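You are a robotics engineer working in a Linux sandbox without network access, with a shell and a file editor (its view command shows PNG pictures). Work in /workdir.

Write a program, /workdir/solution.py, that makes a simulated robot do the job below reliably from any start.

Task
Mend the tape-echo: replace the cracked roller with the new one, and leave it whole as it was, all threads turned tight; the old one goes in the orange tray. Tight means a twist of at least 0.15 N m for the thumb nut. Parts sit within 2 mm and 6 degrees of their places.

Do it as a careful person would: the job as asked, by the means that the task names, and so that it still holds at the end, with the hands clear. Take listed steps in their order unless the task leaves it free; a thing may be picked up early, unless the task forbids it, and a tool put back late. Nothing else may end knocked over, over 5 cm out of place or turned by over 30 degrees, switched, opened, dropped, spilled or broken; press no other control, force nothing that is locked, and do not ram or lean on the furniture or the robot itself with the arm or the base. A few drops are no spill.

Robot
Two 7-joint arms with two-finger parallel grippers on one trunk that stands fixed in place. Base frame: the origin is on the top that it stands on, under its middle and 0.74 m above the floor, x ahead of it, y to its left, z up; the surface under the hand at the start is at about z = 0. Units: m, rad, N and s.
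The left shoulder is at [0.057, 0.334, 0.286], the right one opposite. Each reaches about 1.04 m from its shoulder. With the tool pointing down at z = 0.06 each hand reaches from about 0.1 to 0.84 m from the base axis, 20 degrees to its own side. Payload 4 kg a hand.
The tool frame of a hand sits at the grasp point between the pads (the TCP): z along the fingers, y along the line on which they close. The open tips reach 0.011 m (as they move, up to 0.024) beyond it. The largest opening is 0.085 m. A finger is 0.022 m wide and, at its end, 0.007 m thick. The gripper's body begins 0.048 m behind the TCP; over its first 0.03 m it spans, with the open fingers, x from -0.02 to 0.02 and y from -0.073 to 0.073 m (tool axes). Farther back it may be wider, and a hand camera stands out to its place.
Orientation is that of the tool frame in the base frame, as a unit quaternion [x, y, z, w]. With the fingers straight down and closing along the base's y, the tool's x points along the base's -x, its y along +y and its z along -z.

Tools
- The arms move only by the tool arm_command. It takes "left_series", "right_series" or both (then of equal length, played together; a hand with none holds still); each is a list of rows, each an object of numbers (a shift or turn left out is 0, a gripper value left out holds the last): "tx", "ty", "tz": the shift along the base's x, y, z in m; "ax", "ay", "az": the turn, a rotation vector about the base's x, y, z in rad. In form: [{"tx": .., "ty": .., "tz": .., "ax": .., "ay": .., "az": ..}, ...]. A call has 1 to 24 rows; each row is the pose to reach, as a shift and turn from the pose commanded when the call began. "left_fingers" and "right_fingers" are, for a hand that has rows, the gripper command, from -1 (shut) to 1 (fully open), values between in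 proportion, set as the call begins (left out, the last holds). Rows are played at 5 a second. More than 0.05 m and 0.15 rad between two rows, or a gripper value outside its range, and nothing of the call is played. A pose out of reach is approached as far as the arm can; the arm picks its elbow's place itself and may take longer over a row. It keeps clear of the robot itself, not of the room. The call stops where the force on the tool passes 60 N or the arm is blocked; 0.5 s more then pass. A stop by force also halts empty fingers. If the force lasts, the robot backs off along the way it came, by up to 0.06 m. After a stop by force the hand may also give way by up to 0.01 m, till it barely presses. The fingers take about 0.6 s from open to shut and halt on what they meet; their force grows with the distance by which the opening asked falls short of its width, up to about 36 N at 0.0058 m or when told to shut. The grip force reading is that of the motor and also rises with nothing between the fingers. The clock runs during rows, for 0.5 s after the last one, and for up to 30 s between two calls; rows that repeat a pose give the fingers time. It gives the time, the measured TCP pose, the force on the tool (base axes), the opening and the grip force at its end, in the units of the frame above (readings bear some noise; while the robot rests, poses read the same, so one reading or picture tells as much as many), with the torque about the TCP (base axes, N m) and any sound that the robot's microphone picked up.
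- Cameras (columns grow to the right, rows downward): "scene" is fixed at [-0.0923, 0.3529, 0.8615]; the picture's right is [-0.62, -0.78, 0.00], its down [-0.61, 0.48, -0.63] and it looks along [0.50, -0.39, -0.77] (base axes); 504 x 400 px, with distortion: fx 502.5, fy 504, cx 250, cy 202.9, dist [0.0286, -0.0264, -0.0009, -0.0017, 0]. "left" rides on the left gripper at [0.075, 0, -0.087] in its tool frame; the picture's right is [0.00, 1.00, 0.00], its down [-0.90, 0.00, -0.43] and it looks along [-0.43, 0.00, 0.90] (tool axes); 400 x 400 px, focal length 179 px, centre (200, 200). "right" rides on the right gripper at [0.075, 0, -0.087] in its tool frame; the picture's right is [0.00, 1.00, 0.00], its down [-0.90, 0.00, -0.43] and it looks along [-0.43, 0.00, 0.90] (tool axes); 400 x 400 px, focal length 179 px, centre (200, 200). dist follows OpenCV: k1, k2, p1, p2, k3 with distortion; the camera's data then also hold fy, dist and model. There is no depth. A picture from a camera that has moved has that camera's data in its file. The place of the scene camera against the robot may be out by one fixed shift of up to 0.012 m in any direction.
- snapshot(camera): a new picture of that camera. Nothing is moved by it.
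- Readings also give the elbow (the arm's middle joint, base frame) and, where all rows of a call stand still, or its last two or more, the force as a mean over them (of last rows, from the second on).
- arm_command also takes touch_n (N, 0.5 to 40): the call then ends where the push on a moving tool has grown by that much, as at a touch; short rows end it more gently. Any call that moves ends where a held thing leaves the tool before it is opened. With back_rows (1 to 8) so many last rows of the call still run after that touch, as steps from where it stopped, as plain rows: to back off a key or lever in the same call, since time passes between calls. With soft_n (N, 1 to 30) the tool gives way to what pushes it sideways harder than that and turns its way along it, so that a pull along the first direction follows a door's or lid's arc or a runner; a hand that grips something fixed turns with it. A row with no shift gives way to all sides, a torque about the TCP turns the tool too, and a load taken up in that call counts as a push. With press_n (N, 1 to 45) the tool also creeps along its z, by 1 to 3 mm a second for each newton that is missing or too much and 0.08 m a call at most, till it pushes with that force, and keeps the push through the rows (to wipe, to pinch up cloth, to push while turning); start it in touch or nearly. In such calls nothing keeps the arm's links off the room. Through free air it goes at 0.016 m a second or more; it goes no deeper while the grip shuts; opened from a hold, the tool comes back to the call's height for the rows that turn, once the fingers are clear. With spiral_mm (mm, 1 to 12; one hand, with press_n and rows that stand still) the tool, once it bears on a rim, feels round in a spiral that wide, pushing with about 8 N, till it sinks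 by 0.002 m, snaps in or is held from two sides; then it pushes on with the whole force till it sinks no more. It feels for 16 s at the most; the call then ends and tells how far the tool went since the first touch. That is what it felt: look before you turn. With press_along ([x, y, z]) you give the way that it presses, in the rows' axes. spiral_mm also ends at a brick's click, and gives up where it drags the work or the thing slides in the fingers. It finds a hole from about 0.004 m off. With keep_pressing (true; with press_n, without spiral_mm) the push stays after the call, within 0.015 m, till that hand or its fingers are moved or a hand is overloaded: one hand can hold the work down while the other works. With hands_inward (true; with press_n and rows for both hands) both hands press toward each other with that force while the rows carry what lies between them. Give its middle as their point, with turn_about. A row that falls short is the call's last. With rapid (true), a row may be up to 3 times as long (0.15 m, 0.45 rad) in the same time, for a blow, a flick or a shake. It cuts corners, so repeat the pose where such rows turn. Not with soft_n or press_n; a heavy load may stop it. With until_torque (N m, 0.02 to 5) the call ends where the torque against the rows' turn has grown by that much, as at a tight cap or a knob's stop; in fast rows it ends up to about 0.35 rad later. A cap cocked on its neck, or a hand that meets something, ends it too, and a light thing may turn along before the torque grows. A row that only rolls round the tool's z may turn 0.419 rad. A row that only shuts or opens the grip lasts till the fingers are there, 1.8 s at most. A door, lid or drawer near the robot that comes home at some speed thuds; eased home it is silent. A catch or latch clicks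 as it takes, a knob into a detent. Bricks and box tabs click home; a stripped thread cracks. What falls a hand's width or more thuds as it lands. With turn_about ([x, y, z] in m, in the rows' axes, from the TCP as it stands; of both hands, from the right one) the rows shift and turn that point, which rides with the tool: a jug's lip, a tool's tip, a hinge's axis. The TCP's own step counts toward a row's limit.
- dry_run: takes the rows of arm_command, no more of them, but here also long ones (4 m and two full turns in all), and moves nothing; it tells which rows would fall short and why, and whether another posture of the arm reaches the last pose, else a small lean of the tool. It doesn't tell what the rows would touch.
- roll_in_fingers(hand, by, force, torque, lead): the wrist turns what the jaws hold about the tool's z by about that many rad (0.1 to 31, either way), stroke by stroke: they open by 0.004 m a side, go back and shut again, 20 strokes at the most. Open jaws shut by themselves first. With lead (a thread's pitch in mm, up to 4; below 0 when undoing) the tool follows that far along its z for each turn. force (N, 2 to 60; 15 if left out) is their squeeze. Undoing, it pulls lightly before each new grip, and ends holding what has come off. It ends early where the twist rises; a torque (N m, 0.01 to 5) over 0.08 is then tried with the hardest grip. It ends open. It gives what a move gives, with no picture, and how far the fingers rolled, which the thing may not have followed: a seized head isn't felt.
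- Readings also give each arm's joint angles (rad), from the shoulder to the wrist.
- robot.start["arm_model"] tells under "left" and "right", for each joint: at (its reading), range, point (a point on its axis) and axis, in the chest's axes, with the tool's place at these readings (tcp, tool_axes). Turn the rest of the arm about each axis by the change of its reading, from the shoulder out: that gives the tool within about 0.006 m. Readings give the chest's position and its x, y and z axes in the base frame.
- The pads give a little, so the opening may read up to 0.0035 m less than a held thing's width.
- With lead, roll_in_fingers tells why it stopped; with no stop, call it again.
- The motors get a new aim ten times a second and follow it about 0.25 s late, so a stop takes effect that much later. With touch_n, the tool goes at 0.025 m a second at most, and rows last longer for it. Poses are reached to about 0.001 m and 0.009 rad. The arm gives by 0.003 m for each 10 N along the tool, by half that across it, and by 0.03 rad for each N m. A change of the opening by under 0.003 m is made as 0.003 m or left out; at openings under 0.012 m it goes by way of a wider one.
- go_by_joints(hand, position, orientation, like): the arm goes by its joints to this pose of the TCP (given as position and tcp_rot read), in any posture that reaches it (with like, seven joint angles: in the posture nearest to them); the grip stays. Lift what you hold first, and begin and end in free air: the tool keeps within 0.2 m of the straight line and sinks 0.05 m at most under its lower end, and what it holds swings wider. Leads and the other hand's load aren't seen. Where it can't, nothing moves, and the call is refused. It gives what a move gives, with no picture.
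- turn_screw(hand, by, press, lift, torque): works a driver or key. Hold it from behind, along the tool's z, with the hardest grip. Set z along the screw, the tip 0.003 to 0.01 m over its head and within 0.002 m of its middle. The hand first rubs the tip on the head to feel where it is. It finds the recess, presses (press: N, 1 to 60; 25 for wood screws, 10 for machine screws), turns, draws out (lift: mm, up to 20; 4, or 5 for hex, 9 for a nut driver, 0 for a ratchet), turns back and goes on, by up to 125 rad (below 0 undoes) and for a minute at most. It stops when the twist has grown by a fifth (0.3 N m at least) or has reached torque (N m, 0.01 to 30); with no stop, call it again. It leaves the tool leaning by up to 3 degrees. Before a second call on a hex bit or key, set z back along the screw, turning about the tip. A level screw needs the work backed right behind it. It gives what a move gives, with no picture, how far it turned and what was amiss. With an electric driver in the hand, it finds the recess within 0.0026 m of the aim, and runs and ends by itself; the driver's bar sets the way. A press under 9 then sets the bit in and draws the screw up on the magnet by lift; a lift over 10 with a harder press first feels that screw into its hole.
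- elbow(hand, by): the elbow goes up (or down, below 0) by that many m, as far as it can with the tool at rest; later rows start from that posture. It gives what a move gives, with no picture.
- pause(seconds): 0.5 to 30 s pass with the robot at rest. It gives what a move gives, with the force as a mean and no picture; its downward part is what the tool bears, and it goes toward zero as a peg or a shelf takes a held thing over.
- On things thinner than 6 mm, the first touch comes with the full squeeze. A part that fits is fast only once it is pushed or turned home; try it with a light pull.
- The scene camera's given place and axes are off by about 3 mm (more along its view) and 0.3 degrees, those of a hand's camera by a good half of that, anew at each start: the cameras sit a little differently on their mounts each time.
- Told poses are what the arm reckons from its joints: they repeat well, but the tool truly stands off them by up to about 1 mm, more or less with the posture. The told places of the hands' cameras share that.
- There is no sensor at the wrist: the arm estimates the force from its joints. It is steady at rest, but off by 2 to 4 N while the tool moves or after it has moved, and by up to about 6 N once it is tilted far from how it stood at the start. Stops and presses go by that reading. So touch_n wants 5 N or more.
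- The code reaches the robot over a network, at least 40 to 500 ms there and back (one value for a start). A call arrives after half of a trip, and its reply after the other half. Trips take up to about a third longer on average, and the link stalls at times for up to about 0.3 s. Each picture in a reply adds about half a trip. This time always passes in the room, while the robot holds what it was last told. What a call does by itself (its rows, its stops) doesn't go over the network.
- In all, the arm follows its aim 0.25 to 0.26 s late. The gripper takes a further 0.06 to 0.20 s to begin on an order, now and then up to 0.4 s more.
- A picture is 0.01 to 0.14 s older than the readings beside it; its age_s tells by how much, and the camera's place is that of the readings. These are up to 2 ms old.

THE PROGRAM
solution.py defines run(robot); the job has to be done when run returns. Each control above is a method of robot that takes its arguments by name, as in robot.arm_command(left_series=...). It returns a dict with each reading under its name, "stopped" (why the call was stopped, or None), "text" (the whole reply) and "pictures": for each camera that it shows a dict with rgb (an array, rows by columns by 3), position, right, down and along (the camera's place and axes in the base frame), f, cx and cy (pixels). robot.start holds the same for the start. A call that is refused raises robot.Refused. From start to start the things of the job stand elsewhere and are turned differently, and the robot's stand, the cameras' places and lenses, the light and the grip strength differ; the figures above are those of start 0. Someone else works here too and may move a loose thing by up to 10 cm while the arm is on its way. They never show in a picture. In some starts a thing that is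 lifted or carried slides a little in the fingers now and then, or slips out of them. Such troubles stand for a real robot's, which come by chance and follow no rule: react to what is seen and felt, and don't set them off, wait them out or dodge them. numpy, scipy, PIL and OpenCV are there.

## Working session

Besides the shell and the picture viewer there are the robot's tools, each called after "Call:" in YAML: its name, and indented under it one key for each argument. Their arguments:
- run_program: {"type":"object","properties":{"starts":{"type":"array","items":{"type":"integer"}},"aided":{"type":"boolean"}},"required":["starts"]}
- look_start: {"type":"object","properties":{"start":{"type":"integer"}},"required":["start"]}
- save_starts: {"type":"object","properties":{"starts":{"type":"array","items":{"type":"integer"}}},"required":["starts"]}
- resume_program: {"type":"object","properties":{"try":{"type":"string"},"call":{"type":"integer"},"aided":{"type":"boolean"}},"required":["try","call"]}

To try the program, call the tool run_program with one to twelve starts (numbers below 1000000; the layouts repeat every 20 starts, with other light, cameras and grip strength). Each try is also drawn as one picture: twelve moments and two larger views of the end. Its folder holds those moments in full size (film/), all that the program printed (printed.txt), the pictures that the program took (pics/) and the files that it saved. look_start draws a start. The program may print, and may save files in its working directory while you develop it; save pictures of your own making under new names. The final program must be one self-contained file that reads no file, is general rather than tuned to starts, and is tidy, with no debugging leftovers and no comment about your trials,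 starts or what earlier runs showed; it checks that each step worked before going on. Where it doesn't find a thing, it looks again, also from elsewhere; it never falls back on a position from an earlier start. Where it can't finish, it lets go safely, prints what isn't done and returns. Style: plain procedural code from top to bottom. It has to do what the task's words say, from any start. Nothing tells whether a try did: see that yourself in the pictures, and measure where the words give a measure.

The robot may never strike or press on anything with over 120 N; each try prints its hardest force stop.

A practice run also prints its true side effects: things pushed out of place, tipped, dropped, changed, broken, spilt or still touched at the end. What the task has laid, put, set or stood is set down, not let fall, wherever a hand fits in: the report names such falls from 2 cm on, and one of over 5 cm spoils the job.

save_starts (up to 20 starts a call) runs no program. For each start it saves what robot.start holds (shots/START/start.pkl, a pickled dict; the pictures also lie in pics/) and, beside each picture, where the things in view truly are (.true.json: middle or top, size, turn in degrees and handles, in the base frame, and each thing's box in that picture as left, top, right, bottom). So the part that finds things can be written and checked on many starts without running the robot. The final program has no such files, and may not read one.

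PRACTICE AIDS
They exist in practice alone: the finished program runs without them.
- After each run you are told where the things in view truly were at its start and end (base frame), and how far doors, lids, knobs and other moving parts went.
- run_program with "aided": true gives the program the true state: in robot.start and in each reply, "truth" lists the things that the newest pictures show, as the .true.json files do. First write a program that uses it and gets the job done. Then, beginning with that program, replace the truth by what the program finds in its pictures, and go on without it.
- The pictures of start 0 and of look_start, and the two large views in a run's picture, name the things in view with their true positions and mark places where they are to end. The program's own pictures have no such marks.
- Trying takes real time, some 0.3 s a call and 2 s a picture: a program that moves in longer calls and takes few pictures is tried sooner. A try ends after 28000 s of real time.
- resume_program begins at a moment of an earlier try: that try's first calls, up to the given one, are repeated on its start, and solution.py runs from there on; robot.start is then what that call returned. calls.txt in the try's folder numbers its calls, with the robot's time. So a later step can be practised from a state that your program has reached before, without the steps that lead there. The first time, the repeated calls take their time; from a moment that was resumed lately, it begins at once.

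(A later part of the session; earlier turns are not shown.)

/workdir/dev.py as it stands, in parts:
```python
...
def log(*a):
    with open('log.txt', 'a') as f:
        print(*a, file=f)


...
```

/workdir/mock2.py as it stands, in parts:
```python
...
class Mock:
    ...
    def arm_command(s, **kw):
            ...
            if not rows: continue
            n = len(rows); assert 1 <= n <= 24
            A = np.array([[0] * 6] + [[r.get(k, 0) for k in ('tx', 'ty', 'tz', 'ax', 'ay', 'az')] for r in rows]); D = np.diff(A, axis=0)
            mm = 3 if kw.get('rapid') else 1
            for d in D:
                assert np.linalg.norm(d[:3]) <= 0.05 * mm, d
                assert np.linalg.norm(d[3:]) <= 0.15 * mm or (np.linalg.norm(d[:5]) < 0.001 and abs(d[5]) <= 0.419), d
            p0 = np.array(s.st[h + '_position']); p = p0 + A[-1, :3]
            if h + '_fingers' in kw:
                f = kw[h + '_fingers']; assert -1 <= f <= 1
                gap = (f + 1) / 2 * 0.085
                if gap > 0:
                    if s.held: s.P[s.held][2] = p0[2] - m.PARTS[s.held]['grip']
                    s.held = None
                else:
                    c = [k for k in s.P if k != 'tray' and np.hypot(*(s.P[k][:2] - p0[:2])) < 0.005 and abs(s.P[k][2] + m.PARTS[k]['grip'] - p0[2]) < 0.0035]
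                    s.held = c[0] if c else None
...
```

```bash
cd /workdir; python3 mock2.py 8 v | cut -c1-170 | sed 's/F=.*g=/g=/; s/ff=0.0//' | awk '/=== 4/{p=0} /=== 5/{p=1} /=== 14/{p=0} NR==1{p=1} p' | head -300 | sed 's/\[[0-9.]*|[0-9]*\] //; s/true=.*//; s/l=0.0//; s/_fingers//; s/half=.*->//' | awk 'NR<25 || NR>62'
```

```text
The echo is mended.
calls 319 clock 491.89999999999884
=== 0 spread the arms (after call 0)
1 arm_ r n3 [0.38, -0.3573, 0.4] y=-0.1  g=0.0853   ['']
2 go_b r n0 [0.38, -0.25, 0.4] y=0.0  g=0.0853  {'position': [0.38, -0.25, 0.4], 'orientation': [0, 1, 0, 0], 'like': [0.0, 0.3, -
3 arm_ l n4 [0.33, 0.17, 0.32] y=0.0  g=0.085 ff=0.1 {'left': 1.0} ['']
4 arm_ r n3 [0.33, -0.17, 0.32] y=0.0  g=0.085  {'right': 1.0} ['']
=== 1 find the echo (after call 4)
5 arm_ l n1 [0.33, 0.17, 0.32] y=0.0  g=0.085 ff=0.1  ['']
7 arm_ r n1 [0.33, -0.17, 0.32] y=0.0  g=0.085   ['']
   SEE s002 tray  None [] err=None 
   SEE s002 tray  [0.37, -0.305, 0.009, 0.0] [] err=None 
   SEE s002 new roller  [0.414, 0.06, 0.009, 0.0] [] err=None 
   SEE s002 new roller  [0.414, 0.06, 0.009, 0.0] [] err=None 
9 arm_ l n1 [0.33, 0.17, 0.32] y=0.0  g=0.085 ff=0.1  ['']
10 arm_ l n2 [0.36, 0.25, 0.34] y=0.0  g=0.085 ff=0.1  ['']
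11 arm_ l n7 [0.38, 0.52, 0.36] y=63.0  g=0.085 ff=0.1 {'rapid': True} ['']
=== 2 measure the echo (after call 11)
12 arm_ r n8 [0.263, -0.08, 0.16] y=-180.0  g=0.085  {'rapid': True, 'right': 1.0} ['']
14 arm_ r n4 [0.263, -0.08, 0.16] y=-90.0  g=0.085  {'rapid': True, 'right': 1.0} ['']
16 arm_ r n4 [0.263, -0.08, 0.16] y=-0.0  g=0.085  {'rapid': True, 'right': 1.0} ['']
=== 3 take the left nut off (after call 17)
18 arm_ r n2 [0.263, 0.002, 0.157] y=-0.0  g=0.04000000000000001  {'right': -0.06} ['']
   SEE s006 left nut  [0.263, 0.002, 0.098, 0.0] [] err=None 
92 arm_ r n1 [0.263, -0.08, 0.16] y=-90.0  g=0.08499999999999999  {'right': 1.0} ['']
   SEE s012 cover  [0.263, -0.08, 0.06, 1.5708] [] err=None 
94 arm_ r n1 [0.263, -0.08, 0.16] y=-90.0  g=0.08499999999999999  {'right': 1.0} ['']
   SEE s013 cover  [0.263, -0.08, 0.06, 1.5708] [] err=None 
96 arm_ r n1 [0.263, -0.08, 0.116] y=-90.0  g=0.074  {'right': 0.74} ['']
97 arm_ r n6 [0.263, -0.08, 0.096] y=-90.0  g=0.074  {'touch_n': 10} ['']
98 arm_ r n2 [0.263, -0.08, 0.096] y=-90.0  g=0.055600000000000004  {'right': -1.0} ['']
99 arm_ r n3 [0.263, -0.08, 0.124] y=-90.0  g=0.055600000000000004   ['']
100 arm_ r n1 [0.263, -0.08, 0.158] y=-90.0  g=0.055600000000000004   ['']
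101 arm_ r n5 [0.205, 0.13, 0.158] y=0.0  g=0.055600000000000004  {'rapid': True} ['']
102 arm_ r n3 [0.205, 0.13, 0.063] y=0.0  g=0.055600000000000004   ['']
103 arm_ r n7 [0.205, 0.13, 0.045] y=0.0  g=0.055600000000000004  {'touch_n': 7} ['snap']
104 arm_ r n2 [0.205, 0.13, 0.045] y=0.0  g=0.074  {'right': 0.74} ['']
105 arm_ r n1 [0.205, 0.13, 0.075] y=0.0  g=0.074   ['']
=== 6 take the cap off (after call 105)
106 arm_ r n2 [0.205, 0.13, 0.15] y=0.0  g=0.074   ['']
107 arm_ r n6 [0.2565, -0.125, 0.15] y=-27.0  g=0.0315  {'right': -0.26} ['']
108 arm_ r n1 [0.2565, -0.125, 0.136] y=-27.0  g=0.0315  {'right': -0.26} ['']
   SEE s014 cap  [0.2565, -0.125, 0.082, 0.0] [] err=None 
110 arm_ r n1 [0.2565, -0.125, 0.136] y=-27.0  g=0.0315  {'right': -0.26} ['']
   SEE s015 cap  [0.2565, -0.125, 0.082, 0.0] [] err=None 
112 arm_ r n1 [0.2565, -0.125, 0.1265] y=-27.0  g=0.0275  {'right': -0.35} ['']
113 arm_ r n5 [0.2565, -0.125, 0.1065] y=-27.0  g=0.0275  {'touch_n': 10} ['']
114 arm_ r n2 [0.2565, -0.125, 0.1065] y=-27.0  g=0.0151  {'right': -1.0} ['']
115 arm_ r n3 [0.2565, -0.125, 0.1345] y=-27.0  g=0.0151   ['']
116 arm_ r n1 [0.2565, -0.125, 0.1485] y=-27.0  g=0.0151   ['']
117 arm_ r n4 [0.209, -0.1, 0.1485] y=0.0  g=0.0151   ['']
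118 arm_ r n2 [0.209, -0.1, 0.1015] y=0.0  g=0.0151   ['']
119 arm_ r n7 [0.209, -0.1, 0.0835] y=0.0  g=0.0151  {'touch_n': 7} ['snap']
120 arm_ r n2 [0.209, -0.1, 0.0835] y=0.0  g=0.0275  {'right': -0.35} ['']
121 arm_ r n1 [0.209, -0.1, 0.1135] y=0.0  g=0.0275   ['']
=== 7 take the spacer off (after call 121)
122 arm_ r n1 [0.209, -0.1, 0.15] y=0.0  g=0.0275   ['']
123 arm_ r n4 [0.2565, -0.125, 0.15] y=-27.0  g=0.034  {'right': -0.2} ['']
124 arm_ r n1 [0.2565, -0.125, 0.127] y=-27.0  g=0.034  {'right': -0.2} ['']
   SEE s016 spacer  [0.2565, -0.125, 0.076, 0.0] [] err=None 
126 arm_ r n1 [0.2565, -0.125, 0.127] y=-27.0  g=0.034  {'right': -0.2} ['']
   SEE s017 spacer  [0.2565, -0.125, 0.076, 0.0] [] err=None 
128 arm_ r n1 [0.2565, -0.125, 0.1205] y=-27.0  g=0.03  {'right': -0.29} ['']
129 arm_ r n6 [0.2565, -0.125, 0.1005] y=-27.0  g=0.03  {'touch_n': 10} ['']
130 arm_ r n2 [0.2565, -0.125, 0.1005] y=-27.0  g=0.017599999999999998  {'right': -1.0} ['']
131 arm_ r n3 [0.2565, -0.125, 0.1285] y=-27.0  g=0.017599999999999998   ['']
132 arm_ r n1 [0.2565, -0.125, 0.1485] y=-27.0  g=0.017599999999999998   ['']
133 arm_ r n4 [0.209, -0.065, 0.1485] y=0.0  g=0.017599999999999998   ['']
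134 arm_ r n2 [0.209, -0.065, 0.1015] y=0.0  g=0.017599999999999998   ['']
135 arm_ r n7 [0.209, -0.065, 0.0835] y=0.0  g=0.017599999999999998  {'touch_n': 7} ['snap']
136 arm_ r n2 [0.209, -0.065, 0.0835] y=0.0  g=0.03  {'right': -0.29} ['']
137 arm_ r n1 [0.209, -0.065, 0.1135] y=0.0  g=0.03   ['']
=== 8 put the cracked roller in the tray (after call 137)
138 arm_ r n1 [0.209, -0.065, 0.15] y=0.0  g=0.03   ['']
139 arm_ r n4 [0.2565, -0.125, 0.15] y=-27.0  g=0.044  {'right': 0.04} ['']
140 arm_ r n1 [0.2565, -0.125, 0.121] y=-27.0  g=0.044  {'right': 0.04} ['']
   SEE s018 old roller  [0.2565, -0.125, 0.064, 0.0] [] err=None 
142 arm_ r n1 [0.2565, -0.125, 0.121] y=-27.0  g=0.044  {'right': 0.04} ['']
   SEE s019 old roller  [0.2565, -0.125, 0.064, 0.0] [] err=None 
144 arm_ r n1 [0.2565, -0.125, 0.109] y=-27.0  g=0.04  {'right': -0.06} ['']
145 arm_ r n6 [0.2565, -0.125, 0.089] y=-27.0  g=0.04  {'touch_n': 10} ['']
146 arm_ r n2 [0.2565, -0.125, 0.089] y=-27.0  g=0.0276  {'right': -1.0} ['']
147 arm_ r n3 [0.2565, -0.125, 0.117] y=-27.0  g=0.0276   ['']
148 arm_ r n1 [0.2565, -0.125, 0.149] y=-27.0  g=0.0276   ['']
149 arm_ r n5 [0.37, -0.305, 0.149] y=0.0  g=0.0276   ['']
150 arm_ r n1 [0.37, -0.305, 0.133] y=0.0  g=0.0276   ['']
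   SEE s020 tray  [0.37, -0.305, 0.009, 0.0] [] err=None 
152 arm_ r n1 [0.37, -0.305, 0.133] y=0.0  g=0.0276   ['']
   SEE s021 tray  [0.37, -0.305, 0.009, 0.0] [] err=None 
154 arm_ r n2 [0.37, -0.305, 0.056] y=0.0  g=0.0276   ['']
155 arm_ r n7 [0.37, -0.305, 0.038] y=0.0  g=0.0276  {'touch_n': 7} ['snap']
156 arm_ r n2 [0.37, -0.305, 0.038] y=0.0  g=0.04  {'right': -0.06} ['']
157 arm_ r n1 [0.37, -0.305, 0.068] y=0.0  g=0.04   ['']
158 arm_ r n2 [0.37, -0.305, 0.15] y=0.0  g=0.04   ['']
159 arm_ r n4 [0.37, -0.305, 0.15] y=-90.0  g=0.044  {'rapid': True, 'right': 0.04} ['']
160 arm_ r n2 [0.37, -0.305, 0.07] y=-90.0  g=0.044  {'right': 0.04} ['']
   SEE s022 old roller  [0.37, -0.305, 0.013, 0.4712] [] err=None 
162 arm_ r n1 [0.37, -0.305, 0.07] y=-90.0  g=0.044  {'right': 0.04} ['']
   SEE s023 old roller  [0.37, -0.305, 0.013, 0.4712] [] err=None 
=== 9 put the new roller on (after call 163)
164 arm_ r n2 [0.37, -0.305, 0.15] y=-90.0  g=0.044   ['']
165 arm_ r n9 [0.414, 0.06, 0.15] y=0.0  g=0.044  {'rapid': True, 'right': 0.04} ['']
166 arm_ r n2 [0.414, 0.06, 0.066] y=0.0  g=0.044  {'right': 0.04} ['']
   SEE s024 new roller  [0.414, 0.06, 0.009, 0.0] [] err=None 
168 arm_ r n1 [0.414, 0.06, 0.066] y=0.0  g=0.044  {'right': 0.04} ['']
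   SEE s025 new roller  [0.414, 0.06, 0.009, 0.0] [] err=None 
170 arm_ r n1 [0.414, 0.06, 0.054] y=0.0  g=0.04  {'right': -0.06} ['']
171 arm_ r n6 [0.414, 0.06, 0.034] y=0.0  g=0.04  {'touch_n': 10} ['']
172 arm_ r n2 [0.414, 0.06, 0.034] y=0.0  g=0.0276  {'right': -1.0} ['']
173 arm_ r n3 [0.414, 0.06, 0.062] y=0.0  g=0.0276   ['']
174 arm_ r n2 [0.414, 0.06, 0.149] y=0.0  g=0.0276   ['']
175 arm_ r n6 [0.2565, -0.125, 0.149] y=-27.0  g=0.0276   ['']
176 arm_ r n1 [0.2565, -0.125, 0.121] y=-27.0  g=0.0276   ['']
177 arm_ r n10 [0.2565, -0.125, 0.089] y=-27.0  g=0.0276  {'touch_n': 7} ['snap']
178 arm_ r n2 [0.2565, -0.125, 0.089] y=-27.0  g=0.04  {'right': -0.06} ['']
179 arm_ r n1 [0.2565, -0.125, 0.119] y=-27.0  g=0.04   ['']
180 arm_ r n1 [0.2565, -0.125, 0.121] y=-27.0  g=0.044  {'right': 0.04} ['']
   SEE s026 new roller  [0.2565, -0.125, 0.064, -0.4712] [] err=None 
182 arm_ r n1 [0.2565, -0.125, 0.121] y=-27.0  g=0.044  {'right': 0.04} ['']
   SEE s027 new roller  [0.2565, -0.125, 0.064, -0.4712] [] err=None 
=== 10 put the spacer back (after call 183)
184 arm_ r n1 [0.2565, -0.125, 0.15] y=-27.0  g=0.044   ['']
185 arm_ r n4 [0.209, -0.065, 0.15] y=0.0  g=0.034  {'right': -0.2} ['']
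186 arm_ r n1 [0.209, -0.065, 0.11] y=0.0  g=0.034  {'right': -0.2} ['']
   SEE s028 spacer  [0.209, -0.065, 0.059, 0.4712] [] err=None 
188 arm_ r n1 [0.209, -0.065, 0.11] y=0.0  g=0.034  {'right': -0.2} ['']
   SEE s029 spacer  [0.209, -0.065, 0.059, 0.4712] [] err=None 
190 arm_ r n1 [0.209, -0.065, 0.1035] y=0.0  g=0.03  {'right': -0.29} ['']
191 arm_ r n6 [0.209, -0.065, 0.0835] y=0.0  g=0.03  {'touch_n': 10} ['']
192 arm_ r n2 [0.209, -0.065, 0.0835] y=0.0  g=0.017599999999999998  {'right': -1.0} ['']
193 arm_ r n3 [0.209, -0.065, 0.1115] y=0.0  g=0.017599999999999998   ['']
194 arm_ r n1 [0.209, -0.065, 0.1485] y=0.0  g=0.017599999999999998   ['']
195 arm_ r n4 [0.2565, -0.125, 0.1485] y=-27.0  g=0.017599999999999998   ['']
196 arm_ r n1 [0.2565, -0.125, 0.1205] y=-27.0  g=0.017599999999999998   ['']
197 arm_ r n7 [0.2565, -0.125, 0.1005] y=-27.0  g=0.017599999999999998  {'touch_n': 7} ['snap']
198 arm_ r n2 [0.2565, -0.125, 0.1005] y=-27.0  g=0.03  {'right': -0.29} ['']
199 arm_ r n1 [0.2565, -0.125, 0.1305] y=-27.0  g=0.03   ['']
200 arm_ r n1 [0.2565, -0.125, 0.127] y=-27.0  g=0.034  {'right': -0.2} ['']
   SEE s030 spacer  [0.2565, -0.125, 0.076, 0.0] [] err=None 
202 arm_ r n1 [0.2565, -0.125, 0.127] y=-27.0  g=0.034  {'right': -0.2} ['']
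   SEE s031 spacer  [0.2565, -0.125, 0.076, 0.0] [] err=None 
=== 11 press the cap on (after call 203)
204 arm_ r n1 [0.2565, -0.125, 0.15] y=-27.0  g=0.034   ['']
205 arm_ r n4 [0.209, -0.1, 0.15] y=0.0  g=0.0315  {'right': -0.26} ['']
206 arm_ r n1 [0.209, -0.1, 0.113] y=0.0  g=0.0315  {'right': -0.26} ['']
   SEE s032 cap  [0.209, -0.1, 0.059, 0.4712] [] err=None 
208 arm_ r n1 [0.209, -0.1, 0.113] y=0.0  g=0.0315  {'right': -0.26} ['']
   SEE s033 cap  [0.209, -0.1, 0.059, 0.4712] [] err=None 
210 arm_ r n1 [0.209, -0.1, 0.1035] y=0.0  g=0.0275  {'right': -0.35} ['']
211 arm_ r n6 [0.209, -0.1, 0.0835] y=0.0  g=0.0275  {'touch_n': 10} ['']
212 arm_ r n2 [0.209, -0.1, 0.0835] y=0.0  g=0.0151  {'right': -1.0} ['']
213 arm_ r n3 [0.209, -0.1, 0.1115] y=0.0  g=0.0151   ['']
214 arm_ r n1 [0.209, -0.1, 0.1485] y=0.0  g=0.0151   ['']
215 arm_ r n4 [0.2565, -0.125, 0.1485] y=-27.0  g=0.0151   ['']
216 arm_ r n1 [0.2565, -0.125, 0.1205] y=-27.0  g=0.0151   ['']
217 arm_ r n13 [0.2565, -0.125, 0.1065] y=-27.0  g=0.0151  {'touch_n': 20} ['snap']
218 arm_ r n2 [0.2565, -0.125, 0.1065] y=-27.0  g=0.0275  {'right': -0.35} ['']
219 arm_ r n1 [0.2565, -0.125, 0.1365] y=-27.0  g=0.0275   ['']
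220 arm_ r n1 [0.2565, -0.125, 0.136] y=-27.0  g=0.0315  {'right': -0.26} ['']
   SEE s034 cap  [0.2565, -0.125, 0.082, 0.0] [] err=None 
222 arm_ r n1 [0.2565, -0.125, 0.136] y=-27.0  g=0.0315  {'right': -0.26} ['']
   SEE s035 cap  [0.2565, -0.125, 0.082, 0.0] [] err=None 
=== 12 put the cover back (after call 223)
224 arm_ r n1 [0.2565, -0.125, 0.15] y=-27.0  g=0.0315   ['']
225 arm_ r n6 [0.205, 0.13, 0.15] y=0.0  g=0.08499999999999999  {'right': 1.0} ['']
226 arm_ r n1 [0.205, 0.13, 0.109] y=0.0  g=0.08499999999999999  {'right': 1.0} ['']
   SEE s036 cover  [0.205, 0.13, 0.009, 3.1416] [] err=None 
228 arm_ r n1 [0.205, 0.13, 0.109] y=0.0  g=0.08499999999999999  {'right': 1.0} ['']
   SEE s037 cover  [0.205, 0.13, 0.009, 3.1416] [] err=None 
230 arm_ r n1 [0.205, 0.13, 0.065] y=0.0  g=0.074  {'right': 0.74} ['']
231 arm_ r n6 [0.205, 0.13, 0.045] y=0.0  g=0.074  {'touch_n': 10} ['']
232 arm_ r n2 [0.205, 0.13, 0.045] y=0.0  g=0.055600000000000004  {'right': -1.0} ['']
233 arm_ r n3 [0.205, 0.13, 0.073] y=0.0  g=0.055600000000000004   ['']
234 arm_ r n2 [0.205, 0.13, 0.158] y=0.0  g=0.055600000000000004   ['']
235 arm_ r n5 [0.263, -0.08, 0.158] y=-90.0  g=0.055600000000000004  {'rapid': True} ['']
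236 arm_ r n1 [0.263, -0.08, 0.121] y=-90.0  g=0.055600000000000004   ['']
237 arm_ r n8 [0.263, -0.08, 0.096] y=-90.0  g=0.055600000000000004  {'touch_n': 7} ['snap']
238 arm_ r n2 [0.263, -0.08, 0.096] y=-90.0  g=0.074  {'right': 0.74} ['']
239 arm_ r n1 [0.263, -0.08, 0.126] y=-90.0  g=0.074   ['']
240 arm_ r n1 [0.263, -0.08, 0.16] y=-90.0  g=0.08499999999999999  {'right': 1.0} ['']
   SEE s038 cover  [0.263, -0.08, 0.06, 1.5708] [] err=None 
242 arm_ r n1 [0.263, -0.08, 0.16] y=-90.0  g=0.08499999999999999  {'right': 1.0} ['']
   SEE s039 cover  [0.263, -0.08, 0.06, 1.5708] [] err=None 
=== 13 screw the left nut on (after call 243)
244 arm_ r n4 [0.209, 0.0, 0.15] y=-0.0  g=0.04000000000000001  {'rapid': True, 'right': -0.06} ['']
245 arm_ r n1 [0.209, 0.0, 0.118] y=-0.0  g=0.04000000000000001  {'right': -0.06} ['']
   SEE s040 left nut  [0.209, 0.0, 0.059, 37.8562] [] err=None 
247 arm_ r n1 [0.209, 0.0, 0.118] y=-0.0  g=0.04000000000000001  {'right': -0.06} ['']
   SEE s041 left nut  [0.209, 0.0, 0.059, 37.8562] [] err=None 
249 arm_ r n1 [0.209, 0.0, 0.105] y=-0.0  g=0.036000000000000004  {'right': -0.15} ['']
250 arm_ r n6 [0.209, 0.0, 0.085] y=-0.0  g=0.036000000000000004  {'touch_n': 10} ['']
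251 arm_ r n2 [0.209, 0.0, 0.085] y=-0.0  g=0.0236  {'right': -1.0} ['']
252 arm_ r n3 [0.209, 0.0, 0.113] y=-0.0  g=0.0236   ['']
253 arm_ r n1 [0.209, 0.0, 0.148] y=-0.0  g=0.0236   ['']
254 arm_ r n4 [0.263, 0.002, 0.148] y=78.0  g=0.0236  {'rapid': True} ['']
255 arm_ r n1 [0.263, 0.002, 0.146] y=78.0  g=0.0236   ['']
256 arm_ r n6 [0.263, 0.002, 0.13] y=78.0  g=0.0236  {'touch_n': 7} ['snap']
257 arm_ r n1 [0.263, 0.002, 0.1285] y=78.0  g=0.0236   ['']
258 arm_ r n16 [0.263, 0.002, 0.1291] y=-243.0  g=0.0236  {'rapid': True, 'right': -1.0} ['']
259 arm_ r n1 [0.263, 0.002, 0.1291] y=-243.0  g=0.0236   ['']
260 arm_ r n3 [0.263, 0.002, 0.1291] y=-243.0  g=0.0236  {'touch_n': 8} ['']
261 arm_ r n1 [0.263, 0.002, 0.1291] y=-243.0  g=0.0236   ['']
262 arm_ r n16 [0.263, 0.002, 0.1291] y=78.0  g=0.036000000000000004  {'rapid': True, 'right': -0.15} ['']
263 arm_ r n16 [0.263, 0.002, 0.1282] y=-243.0  g=0.0236  {'rapid': True, 'right': -1.0} ['']
264 arm_ r n16 [0.263, 0.002, 0.1282] y=78.0  g=0.036000000000000004  {'rapid': True, 'right': -0.15} ['']
265 arm_ r n16 [0.263, 0.002, 0.1273] y=-243.0  g=0.0236  {'rapid': True, 'right': -1.0} ['']
266 arm_ r n16 [0.263, 0.002, 0.1273] y=78.0  g=0.036000000000000004  {'rapid': True, 'right': -0.15} ['']
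267 arm_ r n16 [0.263, 0.002, 0.1264] y=-243.0  g=0.0236  {'rapid': True, 'right': -1.0} ['']
268 arm_ r n16 [0.263, 0.002, 0.1264] y=78.0  g=0.036000000000000004  {'rapid': True, 'right': -0.15} ['']
269 arm_ r n16 [0.263, 0.002, 0.1255] y=-243.0  g=0.0236  {'rapid': True, 'right': -1.0} ['']
270 arm_ r n16 [0.263, 0.002, 0.1255] y=78.0  g=0.036000000000000004  {'rapid': True, 'right': -0.15} ['']
271 arm_ r n16 [0.263, 0.002, 0.1246] y=-243.0  g=0.0236  {'rapid': True, 'right': -1.0} ['']
272 arm_ r n16 [0.263, 0.002, 0.1246] y=78.0  g=0.036000000000000004  {'rapid': True, 'right': -0.15} ['']
273 arm_ r n16 [0.263, 0.002, 0.1238] y=-230.5  g=0.0236  {'rapid': True, 'right': -1.0} ['']
274 arm_ r n9 [0.263, 0.002, 0.1238] y=-82.5  g=0.036000000000000004  {'rapid': True, 'right': -0.15} ['']
275 roll r n0 [0.263, 0.002, 0.124] y=-82.5  g=0.032  {'by': 10, 'torque': 0.22, 'lead': 1.0} ['']
276 arm_ r n2 [0.263, 0.002, 0.124] y=-82.5  g=0.036000000000000004  {'right': -0.15} ['']
277 arm_ r n1 [0.263, 0.002, 0.154] y=-82.5  g=0.036000000000000004   ['']
278 arm_ r n4 [0.263, 0.002, 0.157] y=0.0  g=0.04000000000000001  {'rapid': True, 'right': -0.06} ['']
   SEE s042 left nut  [0.263, 0.002, 0.098, 0.2175] [] err=None 
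280 arm_ r n1 [0.263, 0.002, 0.157] y=0.0  g=0.04000000000000001  {'right': -0.06} ['']
   SEE s043 left nut  [0.263, 0.002, 0.098, 0.2175] [] err=None 
```

Call:
run_program:
  starts: [20,28,22,37]
  aided: true

```text
start 20: the program ran to its end; ended at 655 s after 336 calls; force stops 0; side effects: none; picture: runs/012_start20/film.png
truly, at the start (base frame, m): new roller middle [0.368, 0.181, 0.015], turned -14.0 degrees; head cover middle [0.263, 0.02, 0.079], turned -90.0 degrees; thumb nut middle [0.263, 0.102, 0.105], turned -90.0 degrees; thumb nut middle [0.263, -0.062, 0.105], turned -90.0 degrees; orange tray top [0.37, -0.205, 0.013], turned -90.0 degrees; leaflet middle [0.554, -0.048, 0.133], turned -88.0 degrees; echo blend knob middle [0.334, -0.05, 0.067], turned to 0.0 degrees (shut -135.0, open 135.0); scrap tray middle [0.37, -0.205, 0.021], turned -90.0 degrees; echo repeats knob middle [0.334, 0.09, 0.067], turned to 0.0 degrees (shut -135.0, open 135.0); echo speed knob middle [0.334, 0.02, 0.067], turned to 0.0 degrees (shut -135.0, open 135.0); drum tension gauge middle [0.81, 0.21, 0.112], turned -90.0 degrees; tape echo middle [0.275, 0.02, 0.06], turned -90.0 degrees; drum key middle [0.779, 0.349, 0.066], turned -70.0 degrees; green parts board middle [0.285, 0.02, 0.005], turned -90.0 degrees
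truly, at the end (base frame, m): head cover middle [0.264, 0.02, 0.079], turned -90.0 degrees; thumb nut middle [0.263, 0.101, 0.105], turned -41.0 degrees; thumb nut middle [0.263, -0.063, 0.105], turned -39.0 degrees; cracked roller middle [0.373, -0.206, 0.019], turned -71.0 degrees; orange tray top [0.37, -0.206, 0.013], turned -90.0 degrees; echo blend knob middle [0.334, -0.051, 0.067], turned to 0.0 degrees (shut -135.0, open 135.0); echo speed knob middle [0.334, 0.019, 0.067], turned to 0.0 degrees (shut -135.0, open 135.0); tape echo middle [0.275, 0.019, 0.06], turned -90.0 degrees; echo repeats knob middle [0.334, 0.089, 0.067], turned to 0.0 degrees (shut -135.0, open 135.0); green parts board middle [0.285, 0.019, 0.005], turned -90.0 degrees; scrap tray middle [0.37, -0.206, 0.021], turned -90.0 degrees; leaflet middle [0.554, -0.048, 0.133], turned -88.0 degrees
truly, parts that move: echo blend knob turns from -135 (shut) to 135 (open) degrees: 0 at the start, 0 to 0 on the way, 0 at the end; echo repeats knob turns from -135 (shut) to 135 (open) degrees: 0 at the start, 0 to 0 on the way, 0 at the end; echo speed knob turns from -135 (shut) to 135 (open) degrees: 0 at the start, 0 to 0 on the way, 0 at the end
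Stopped: the right nut is not in its seat. Not done: screw the right nut on.
calls 336 clock 655.2

start 28: the program ran to its end; ended at 461 s after 296 calls; force stops 0; side effects: none; picture: runs/012_start28/film.png
truly, at the start (base frame, m): new roller middle [0.414, 0.06, 0.015], turned -91.0 degrees; head cover middle [0.263, -0.08, 0.079], turned -90.0 degrees; thumb nut middle [0.263, 0.002, 0.105], turned -90.0 degrees; thumb nut middle [0.263, -0.162, 0.105], turned -90.0 degrees; orange tray top [0.37, -0.305, 0.013], turned -90.0 degrees; echo blend knob middle [0.334, -0.15, 0.067], turned to 0.0 degrees (shut -135.0, open 135.0); echo repeats knob middle [0.334, -0.01, 0.067], turned to 0.0 degrees (shut -135.0, open 135.0); leaflet middle [0.553, -0.104, 0.133], turned -88.0 degrees; echo speed knob middle [0.334, -0.08, 0.067], turned to 0.0 degrees (shut -135.0, open 135.0); tape echo middle [0.275, -0.08, 0.06], turned -90.0 degrees; scrap tray middle [0.37, -0.305, 0.021], turned -90.0 degrees; green parts board middle [0.285, -0.08, 0.005], turned -90.0 degrees
truly, at the end (base frame, m): new roller middle [0.257, -0.127, 0.07], turned -118.0 degrees; brass spacer middle [0.256, -0.127, 0.079], turned -95.0 degrees; head cover middle [0.2, 0.128, 0.028], turned 0.0 degrees; spindle cap middle [0.206, -0.105, 0.064], turned -65.0 degrees; thumb nut middle [0.21, -0.001, 0.066], turned -80.0 degrees; thumb nut middle [0.282, 0.103, 0.054], turned 9.0 degrees; cracked roller middle [0.374, -0.309, 0.019], turned -65.0 degrees; orange tray top [0.37, -0.305, 0.013], turned -90.0 degrees; echo blend knob middle [0.335, -0.152, 0.067], turned to -0.0 degrees (shut -135.0, open 135.0); echo speed knob middle [0.334, -0.082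, 0.067], turned to -0.0 degrees (shut -135.0, open 135.0); tape echo middle [0.275, -0.082, 0.06], turned -90.0 degrees; echo repeats knob middle [0.334, -0.012, 0.067], turned to -0.0 degrees (shut -135.0, open 135.0); green parts board middle [0.285, -0.081, 0.005], turned -90.0 degrees; scrap tray middle [0.37, -0.305, 0.021], turned -90.0 degrees; leaflet middle [0.553, -0.104, 0.133], turned -88.0 degrees
truly, parts that move: echo blend knob turns from -135 (shut) to 135 (open) degrees: 0 at the start, 0 to 0 on the way, -0 at the end; echo repeats knob turns from -135 (shut) to 135 (open) degrees: 0 at the start, 0 to 0 on the way, -0 at the end; echo speed knob turns from -135 (shut) to 135 (open) degrees: 0 at the start, 0 to 0 on the way, -0 at the end
Trying again: the spacer is not in its seat.
Trying again: the spacer is not in its seat.
Trying again: the spacer is not in its seat.
Trying again: the spacer is not in its seat.
Trying again: the spacer is not in its seat.
Trying again: the spacer is not in its seat.
Stopped: the spacer could not be brought to its place. Not done: put the spacer back, press the cap on, put the cover back, screw the left nut on, screw the right nut on.
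calls 296 clock 461.1

start 22: the program ran to its end; ended at 720 s after 355 calls; force stops 0; side effects: none; picture: runs/012_start22/film.png
truly, at the start (base frame, m): new roller middle [0.397, 0.255, 0.015], turned 176.0 degrees; head cover middle [0.263, 0.12, 0.079], turned -90.0 degrees; thumb nut middle [0.263, 0.202, 0.105], turned -90.0 degrees; thumb nut middle [0.263, 0.038, 0.105], turned -90.0 degrees; orange tray top [0.37, -0.105, 0.013], turned -90.0 degrees; echo blend knob middle [0.334, 0.05, 0.067], turned to 0.0 degrees (shut -135.0, open 135.0); echo repeats knob middle [0.334, 0.19, 0.067], turned to 0.0 degrees (shut -135.0, open 135.0); echo speed knob middle [0.334, 0.12, 0.067], turned to 0.0 degrees (shut -135.0, open 135.0); leaflet middle [0.547, 0.132, 0.133], turned -90.0 degrees; scrap tray middle [0.37, -0.105, 0.021], turned -90.0 degrees; tape echo middle [0.275, 0.12, 0.06], turned -90.0 degrees; green parts board middle [0.285, 0.12, 0.005], turned -90.0 degrees
truly, at the end (base frame, m): head cover middle [0.264, 0.119, 0.079], turned -90.0 degrees; thumb nut middle [0.264, 0.201, 0.105], turned -41.0 degrees; thumb nut middle [0.263, 0.037, 0.105], turned -120.0 degrees; cracked roller middle [0.374, -0.107, 0.019], turned -64.0 degrees; orange tray top [0.37, -0.106, 0.013], turned -90.0 degrees; echo blend knob middle [0.334, 0.049, 0.067], turned to -0.0 degrees (shut -135.0, open 135.0); echo speed knob middle [0.335, 0.119, 0.067], turned to -0.0 degrees (shut -135.0, open 135.0); tape echo middle [0.276, 0.119, 0.06], turned -90.0 degrees; echo repeats knob middle [0.335, 0.189, 0.067], turned to -0.0 degrees (shut -135.0, open 135.0); green parts board middle [0.285, 0.119, 0.005], turned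 -90.0 degrees; scrap tray middle [0.37, -0.106, 0.021], turned -90.0 degrees; leaflet middle [0.547, 0.132, 0.133], turned -90.0 degrees
truly, parts that move: echo blend knob turns from -135 (shut) to 135 (open) degrees: 0 at the start, 0 to 0 on the way, -0 at the end; echo repeats knob turns from -135 (shut) to 135 (open) degrees: 0 at the start, 0 to 0 on the way, -0 at the end; echo speed knob turns from -135 (shut) to 135 (open) degrees: 0 at the start, 0 to 0 on the way, -0 at the end
Trying again: the fingers met something on the way to the cap.
Trying again: the cover is not in its seat.
The echo is mended.
calls 355 clock 719.8

start 37: the program ran to its end; ended at 700 s after 332 calls; force stops 0; side effects: none; picture: runs/012_start37/film.png
truly, at the start (base frame, m): new roller middle [0.394, 0.237, 0.015], turned 108.0 degrees; head cover middle [0.313, 0.07, 0.079], turned -90.0 degrees; thumb nut middle [0.313, 0.152, 0.105], turned -90.0 degrees; thumb nut middle [0.313, -0.012, 0.105], turned -90.0 degrees; orange tray top [0.42, -0.155, 0.013], turned -90.0 degrees; echo blend knob middle [0.384, 0.0, 0.067], turned to 0.0 degrees (shut -135.0, open 135.0); echo repeats knob middle [0.384, 0.14, 0.067], turned to 0.0 degrees (shut -135.0, open 135.0); echo speed knob middle [0.384, 0.07, 0.067], turned to 0.0 degrees (shut -135.0, open 135.0); scrap tray middle [0.42, -0.155, 0.021], turned -90.0 degrees; leaflet middle [0.609, 0.103, 0.133], turned -90.0 degrees; tape echo middle [0.325, 0.07, 0.06], turned -90.0 degrees; green parts board middle [0.335, 0.07, 0.005], turned -90.0 degrees; drum key middle [0.829, 0.399, 0.066], turned -70.0 degrees
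truly, at the end (base frame, m): head cover middle [0.314, 0.069, 0.079], turned -90.0 degrees; thumb nut middle [0.314, 0.15, 0.105], turned -44.0 degrees; thumb nut middle [0.313, -0.014, 0.105], turned -46.0 degrees; cracked roller middle [0.423, -0.157, 0.019], turned -63.0 degrees; orange tray top [0.42, -0.156, 0.013], turned -90.0 degrees; echo blend knob middle [0.385, -0.002, 0.067], turned to 0.0 degrees (shut -135.0, open 135.0); echo speed knob middle [0.385, 0.068, 0.067], turned to 0.0 degrees (shut -135.0, open 135.0); tape echo middle [0.326, 0.068, 0.06], turned -90.0 degrees; echo repeats knob middle [0.385, 0.138, 0.067], turned to 0.0 degrees (shut -135.0, open 135.0); green parts board middle [0.335, 0.069, 0.005], turned -90.0 degrees; scrap tray middle [0.42, -0.156, 0.021], turned -90.0 degrees; leaflet middle [0.609, 0.103, 0.133], turned -90.0 degrees
truly, parts that move: echo blend knob turns from -135 (shut) to 135 (open) degrees: 0 at the start, 0 to 0 on the way, 0 at the end; echo repeats knob turns from -135 (shut) to 135 (open) degrees: 0 at the start, 0 to 0 on the way, 0 at the end; echo speed knob turns from -135 (shut) to 135 (open) degrees: 0 at the start, 0 to 0 on the way, 0 at the end
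Trying again: the fingers met something on the way to the cap.
The echo is mended.
calls 332 clock 700.1
```

```bash
cd /workdir; cat > lg.sh <<'E'
#!/bin/bash
# lg.sh RUN from to
awk -v a="$2" -v b="$3" '/^===/{p=($2>=a && $2<=b)} p' runs/$1/log.txt | sed "s/|[0-9]*\]/]/; s/arm_ //; s/'[a-z]*_fingers'/f/; s/'rapid': True/R/; s/half=[0-9.]* //; s/the commanded pose is now the measured one/CMD=MEAS/; s/, /,/g" | cut -c1-${4:-260}
E
chmod +x lg.sh; for r in 20 28 22 37; do echo $r; grep SEE runs/012_start$r/log.txt | sed 's/half=0.018//; s/floors=//; s/true=.*//; s/->.*\] \[/[/' | awk '{$1="";printf "%s;", $0} END{print ""}'; done
```

```text
20
 s002 tray half=0.264 [0.009] -> None [] err=None; s002 tray half=0.265 [0.009] [] err=[1.5, -1.9]; s002 new roller half=0.264 [0.0, 0.009, 0.059, 0.098] [None, 0.45, None, None] err=[-2.9, 0.9]; s002 new roller half=0.265 [0.0, 0.009, 0.013, 0.059, 0.098] -> None [None, None, None, None, None] err=None; s006 left nut [0.098] [0.47] err=[-0.1, -0.3]; s007 left nut [0.098] [0.48] err=[-0.5, -0.3]; s008 right nut [0.098] [0.44] err=[-0.4, -1.1]; s009 right nut [0.098] [0.41] err=[-0.4, 0.1]; s010 cover [0.06] [] err=[0.1, 0.9]; s011 cover [0.06] [] err=[0.1, 0.7]; s012 cover [0.06] [] err=[0.1, 0.6]; s013 cover [0.06] [] err=[0.2, 0.4]; s014 cap [0.082] [0.53] err=[-0.7, 1.1]; s015 cap [0.082] [0.56] err=[-0.3, 1.1]; s016 spacer [0.076] [0.55] err=[0.9, 0.3]; s017 spacer [0.076] [0.53] err=[0.9, -0.1]; s018 old roller [0.064] [0.52] err=[-0.3, 1.1]; s019 old roller [0.064] [0.55] err=[-0.3, 1.1]; s020 tray half=0.040 [0.009] [] err=[3.5, 0.6]; s021 tray half=0.040 [0.009] [] err=[3.0, 0.6]; s022 old roller [0.013] [0.61] err=[0.4, 0.2]; s023 old roller [0.013] [0.59] err=[0.4, 0.6]; s024 new roller [0.009] [0.69] err=[-3.3, -5.5];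 s025 new roller [0.009] -> None [None] err=None; s026 new roller half=0.167 [0.0, 0.009, 0.059] [None, 0.57, None] err=[-1.0, 0.8]; s027 new roller [0.009] [0.74] err=[0.2, 0.8]; s028 new roller [0.009] [0.73] err=[0.2, 0.8]; s029 new roller [0.064] [0.61] err=[0.1, 1.1]; s030 new roller [0.064] [0.6] err=[0.1, 1.1]; s031 spacer [0.059] [0.58] err=[-0.2, 0.2]; s032 spacer [0.059] [0.54] err=[-0.6, 0.6]; s033 spacer [0.076] [0.57] err=[0.9, -0.7]; s034 spacer [0.076] [0.6] err=[0.9, -0.7]; s035 cap [0.059] [0.69] err=[0.8, 0.8]; s036 cap [0.059] [0.7] err=[0.8, -0.0]; s037 cap [0.082] [0.57] err=[-0.3, 1.1]; s038 cap [0.082] [0.58] err=[-0.3, 1.5]; s039 cover [0.009] [] err=[0.5, -0.0]; s040 cover [0.009] [] err=[0.0, 0.0]; s041 cover [0.06] [] err=[0.6, -0.0]; s042 cover [0.06] [] err=[0.4, 0.1]; s043 left nut [0.059] [0.46] err=[-0.3, -0.0]; s044 left nut [0.059] [0.49] err=[-0.3, 0.8]; s045 left nut [0.098] [0.48] err=[-0.4, 1.1]; s046 left nut [0.098] [0.46] err=[-0.8, -0.1]; s047 left nut [0.098] [0.47] err=[-0.4, -0.1]; s048 right nut [0.059] [0.48] err=[-0.7, 0.4]; s049 right nut [0.059] [0.41] err=[-0.3, 0.4]; s050 right nut [0.098] [0.44] err=[0.2, -0.1]; s051 right nut [0.098] [0.45] err=[-0.2, 1.1]; s052 right nut [0.098] [0.42] err=[-0.2, -0.9]; s053 right nut [0.098] [0.4] err=[-0.2, 0.3]; s054 right nut [0.098] [0.43] err=[0.2, 1.5];
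28
 s002 tray half=0.264 [0.009] -> None [] err=None; s002 tray half=0.265 [0.009] [] err=[-0.1, -0.7]; s002 new roller half=0.264 [0.0, 0.009, 0.059, 0.098] -> None [None, None, None, None] err=None; s002 new roller half=0.265 [0.0, 0.009, 0.013, 0.059, 0.098] [None, 0.39, None, None, None] err=[-0.6, -0.2]; s006 left nut [0.098] [0.46] err=[1.3, -3.5]; s007 left nut [0.098] [0.44] err=[0.5, -3.5]; s008 right nut [0.098] [0.47] err=[0.6, -4.1]; s009 right nut [0.098] [0.46] err=[0.2, -3.3]; s010 cover [0.06] [] err=[-3.8, -1.6]; s011 cover [0.06] [] err=[-3.8, -1.6]; s012 cover [0.06] [] err=[-3.9, -1.4]; s013 cover [0.06] [] err=[-4.3, -1.7]; s014 cap [0.082] [0.43] err=[-0.6, -3.3]; s015 cap [0.082] [0.44] err=[-1.0, -3.3]; s016 spacer [0.076] [0.49] err=[0.2, -4.5]; s017 spacer [0.076] [0.55] err=[0.2, -4.5]; s018 old roller [0.064] [0.48] err=[-0.6, -3.7]; s019 old roller [0.064] [0.5] err=[-0.6, -3.7]; s020 tray half=0.040 [0.009] [] err=[4.4, -2.7]; s021 tray half=0.040 [0.009] [] err=[4.4, -2.7]; s022 old roller [0.013] [0.55] err=[-3.6, -0.1]; s023 old roller [0.013] [0.54] err=[-3.6, -0.5]; s024 new roller [0.009] [0.67] err=[0.6, -4.0]; s025 new roller [0.009] [0.65] err=[0.6, -3.6]; s026 new roller [0.064] [0.57] err=[-1.0, -3.3]; s027 new roller [0.064] [0.59] err=[-1.0, -3.3]; s028 spacer [0.059] [0.53] err=[-0.2, -3.7]; s029 spacer [0.059] [0.48] err=[-0.2, -3.7]; s030 spacer [0.076] [0.54] err=[0.8, -4.9]; s031 spacer [0.076] [0.5] err=[0.8, -4.5]; s032 spacer [0.076] [0.54] err=[0.8, -4.5]; s033 spacer [0.076] [0.56] err=[0.4, -4.5]; s034 spacer [0.076] [0.53] err=[1.2, -4.5]; s035 spacer [0.076] [0.56] err=[0.8, -4.5]; s036 spacer [0.076] [0.55] err=[0.8, -4.9]; s037 spacer [0.076] [0.56] err=[0.8, -4.1]; s038 spacer [0.076] [0.53] err=[0.8, -4.5]; s039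 spacer [0.076] [0.53] err=[0.4, -4.5]; s040 spacer [0.076] [0.5] err=[0.8, -4.5]; s041 spacer [0.076] [0.55] err=[0.8, -4.5]; s042 spacer [0.076] [0.52] err=[-0.2, -4.9]; s043 spacer [0.076] [0.55] err=[-0.2, -4.5]; s044 spacer [0.076] [0.55] err=[-0.2, -4.5]; s045 spacer [0.076] [0.54] err=[-0.2, -4.1]; s046 spacer [0.076] [0.57] err=[0.8, -4.9]; s047 spacer [0.076] [0.56] err=[0.8, -4.5]; s048 spacer [0.076] [0.55] err=[0.8, -4.9]; s049 spacer [0.076] [0.48] err=[0.8, -4.9]; s050 spacer [0.076] [0.54] err=[0.4, -4.5]; s051 spacer [0.076] [0.56] err=[0.8, -4.5];
22
 s002 tray half=0.264 [0.009] [] err=[1.3, 1.4]; s002 tray half=0.265 [0.009] [] err=[1.9, 0.4]; s002 new roller half=0.264 [0.0, 0.009, 0.013, 0.059, 0.098] -> None [None, None, None, None, None] err=None; s002 new roller half=0.265 [0.0, 0.009, 0.013, 0.059, 0.098] -> None [None, None, None, None, None] err=None; s006 left nut [0.098] [0.39] err=[-1.2, -1.6]; s007 left nut [0.098] [0.44] err=[-0.8, -2.0]; s008 right nut [0.098] [0.45] err=[-0.5, -2.2]; s009 right nut [0.098] [0.45] err=[-0.5, -2.2]; s010 cover [0.06] [] err=[1.1, -0.6]; s011 cover [0.06] [] err=[0.7, -0.7]; s012 cover [0.06] [] err=[1.0, -0.8]; s013 cover [0.06] [] err=[0.9, -0.5]; s014 cap [0.082] [0.45] err=[-1.3, -1.5]; s015 cap [0.082] [0.47] err=[-1.3, -1.5]; s016 spacer [0.076] [0.51] err=[-0.1, -2.3]; s017 spacer [0.076] [0.47] err=[-0.1, -2.3]; s018 old roller [0.064] [0.53] err=[-1.3, -1.1]; s019 old roller [0.064] [0.52] err=[-1.3, -1.1]; s020 tray half=0.040 [0.009] [] err=[2.8, -1.6]; s021 tray half=0.040 [0.009] [] err=[3.8, -1.1]; s022 old roller [0.013] [0.6] err=[1.0, -0.5]; s023 old roller [0.013] [0.59] err=[1.4, -0.5]; s024 new roller half=0.169 [0.0, 0.009, 0.059] [None, 0.54, None] err=[-1.8, -1.6]; s025 new roller [0.009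] [0.67] err=[-0.6, -1.6]; s026 new roller [0.009] [0.63] err=[-0.6, -1.6]; s027 new roller [0.064] [0.6] err=[-1.1, -1.5]; s028 new roller [0.064] [0.57] err=[-0.7, -1.5]; s029 spacer [0.059] [0.53] err=[-1.1, -1.2]; s030 spacer [0.059] [0.55] err=[-0.7, -1.2]; s031 spacer [0.076] [0.52] err=[-0.5, -1.9]; s032 spacer [0.076] [0.5] err=[-0.1, -2.7]; s033 cap [0.059] [0.65] err=[0.0, -1.4]; s034 cap [0.059] [0.63] err=[0.0, -1.4]; s035 cap [0.059] [0.7] err=[1.6, -0.2]; s036 cap [0.059] [0.7] err=[1.2, -0.2]; s037 cap [0.082] [0.45] err=[-1.7, -1.9]; s038 cap [0.082] [0.44] err=[-1.3, -1.9]; s039 cover [0.009] [] err=[-1.0, -1.9]; s040 cover [0.009] [] err=[-1.3, -1.4]; s041 cover [0.06] [] err=[1.4, 1.3]; s042 cover [0.06] [] err=[1.7, 0.6]; s043 cover [0.06] [] err=[1.5, 1.8]; s044 cover [0.06] [] err=[1.2, 1.5]; s045 cover [0.06] [] err=[0.3, -1.0]; s046 cover [0.06] [] err=[0.3, -1.1]; s047 left nut [0.098] [0.68] err=[-1.3, -1.5]; s048 left nut [0.098] [0.67] err=[-1.3, -1.5]; s049 left nut [0.098] [0.42] err=[-1.3, -1.9]; s050 left nut [0.098] [0.43] err=[-0.9, -1.9]; s051 right nut [0.059] [0.43] err=[-0.7, -1.6]; s052 right nut [0.059] [0.49] err=[-0.3, -2.0]; s053 right nut [0.098] [0.43] err=[-1.1, -1.1]; s054 right nut [0.098] [0.43] err=[-0.7, -2.7]; s055 right nut [0.098] [0.45] err=[-0.7, -1.1]; s056 right nut [0.098] [0.44] err=[-0.3, -2.3]; s057 right nut [0.098] [0.44] err=[-0.7, -2.3];
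37
 s002 tray half=0.264 [0.009] -> None [] err=None; s002 tray half=0.265 [0.009] [] err=[4.1, 1.1]; s002 new roller half=0.264 [0.0, 0.009, 0.059, 0.098] [None, 0.45, None, None] err=[0.3, -0.2]; s002 new roller half=0.265 [0.0, 0.009, 0.013, 0.059, 0.098] -> None [None, None, None, None, None] err=None; s006 left nut [0.098] [0.44] err=[-0.0, -2.1]; s007 left nut [0.098] [0.44] err=[-0.4, -2.9]; s008 right nut [0.098] [0.42] err=[-0.1, -1.9]; s009 right nut [0.098] [0.44] err=[-0.9, -1.9]; s010 cover [0.06] [] err=[0.6, -1.1]; s011 cover [0.06] [] err=[0.5, -1.3]; s012 cover [0.06] [] err=[0.7, -1.2]; s013 cover [0.06] [] err=[0.7, -1.2]; s014 cap [0.082] [0.61] err=[-0.4, -0.9]; s015 cap [0.082] [0.6] err=[-0.4, -1.3]; s016 spacer [0.076] [0.5] err=[0.0, -2.9]; s017 spacer [0.076] [0.49] err=[0.4, -2.9]; s018 old roller [0.064] [0.52] err=[0.0, -0.9]; s019 old roller [0.064] [0.53] err=[-0.4, -0.9]; s020 tray half=0.040 [0.009] [] err=[3.6, -0.9]; s021 tray half=0.040 [0.009] [] err=[3.6, -0.9]; s022 old roller [0.013] [0.62] err=[1.0, -0.9]; s023 old roller [0.013] [0.63] err=[1.0, -0.9]; s024 new roller [0.009] [0.68] err=[0.7, -0.8]; s025 new roller [0.009] [0.68] err=[0.7, -0.8]; s026 new roller [0.064] [0.61] err=[-0.8, -0.9]; s027 new roller [0.064] [0.61] err=[-0.4, -1.3]; s028 spacer [0.059] [0.57] err=[-0.6, -1.1]; s029 spacer [0.059] [0.55] err=[-0.6, -1.5]; s030 spacer [0.076] [0.62] err=[0.4, -2.5]; s031 spacer [0.076] [0.51] err=[0.0, -2.9]; s032 cap [0.059] [0.73] err=[0.3, -0.9]; s033 cap [0.059] [0.7] err=[0.7, -0.9]; s034 cap [0.059] [0.72] err=[-0.1, 0.3]; s035 cap [0.059] [0.74] err=[-0.5, -0.1]; s036 cap [0.082] [0.59] err=[-0.8, -0.9]; s037 cap [0.082] [0.58] err=[-0.8, -1.7]; s038 cover [0.009] [] err=[-0.7, -1.2]; s039 cover [0.009] [] err=[-1.0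, -1.3]; s040 cover [0.06] [] err=[1.1, -1.5]; s041 cover [0.06] [] err=[1.4, -1.0]; s042 left nut [0.059] [0.37] err=[-1.4, -1.0]; s043 left nut [0.059] [0.5] err=[-0.6, -1.8]; s044 left nut [0.098] [0.42] err=[-0.4, -2.5]; s045 left nut [0.098] [0.45] err=[-0.8, -2.1]; s046 right nut [0.059] [0.51] err=[-1.0, -1.0]; s047 right nut [0.059] [0.38] err=[-1.0, -0.6]; s048 right nut [0.098] [0.43] err=[-0.3, -1.1]; s049 right nut [0.098] [0.42] err=[0.1, -1.9];
```

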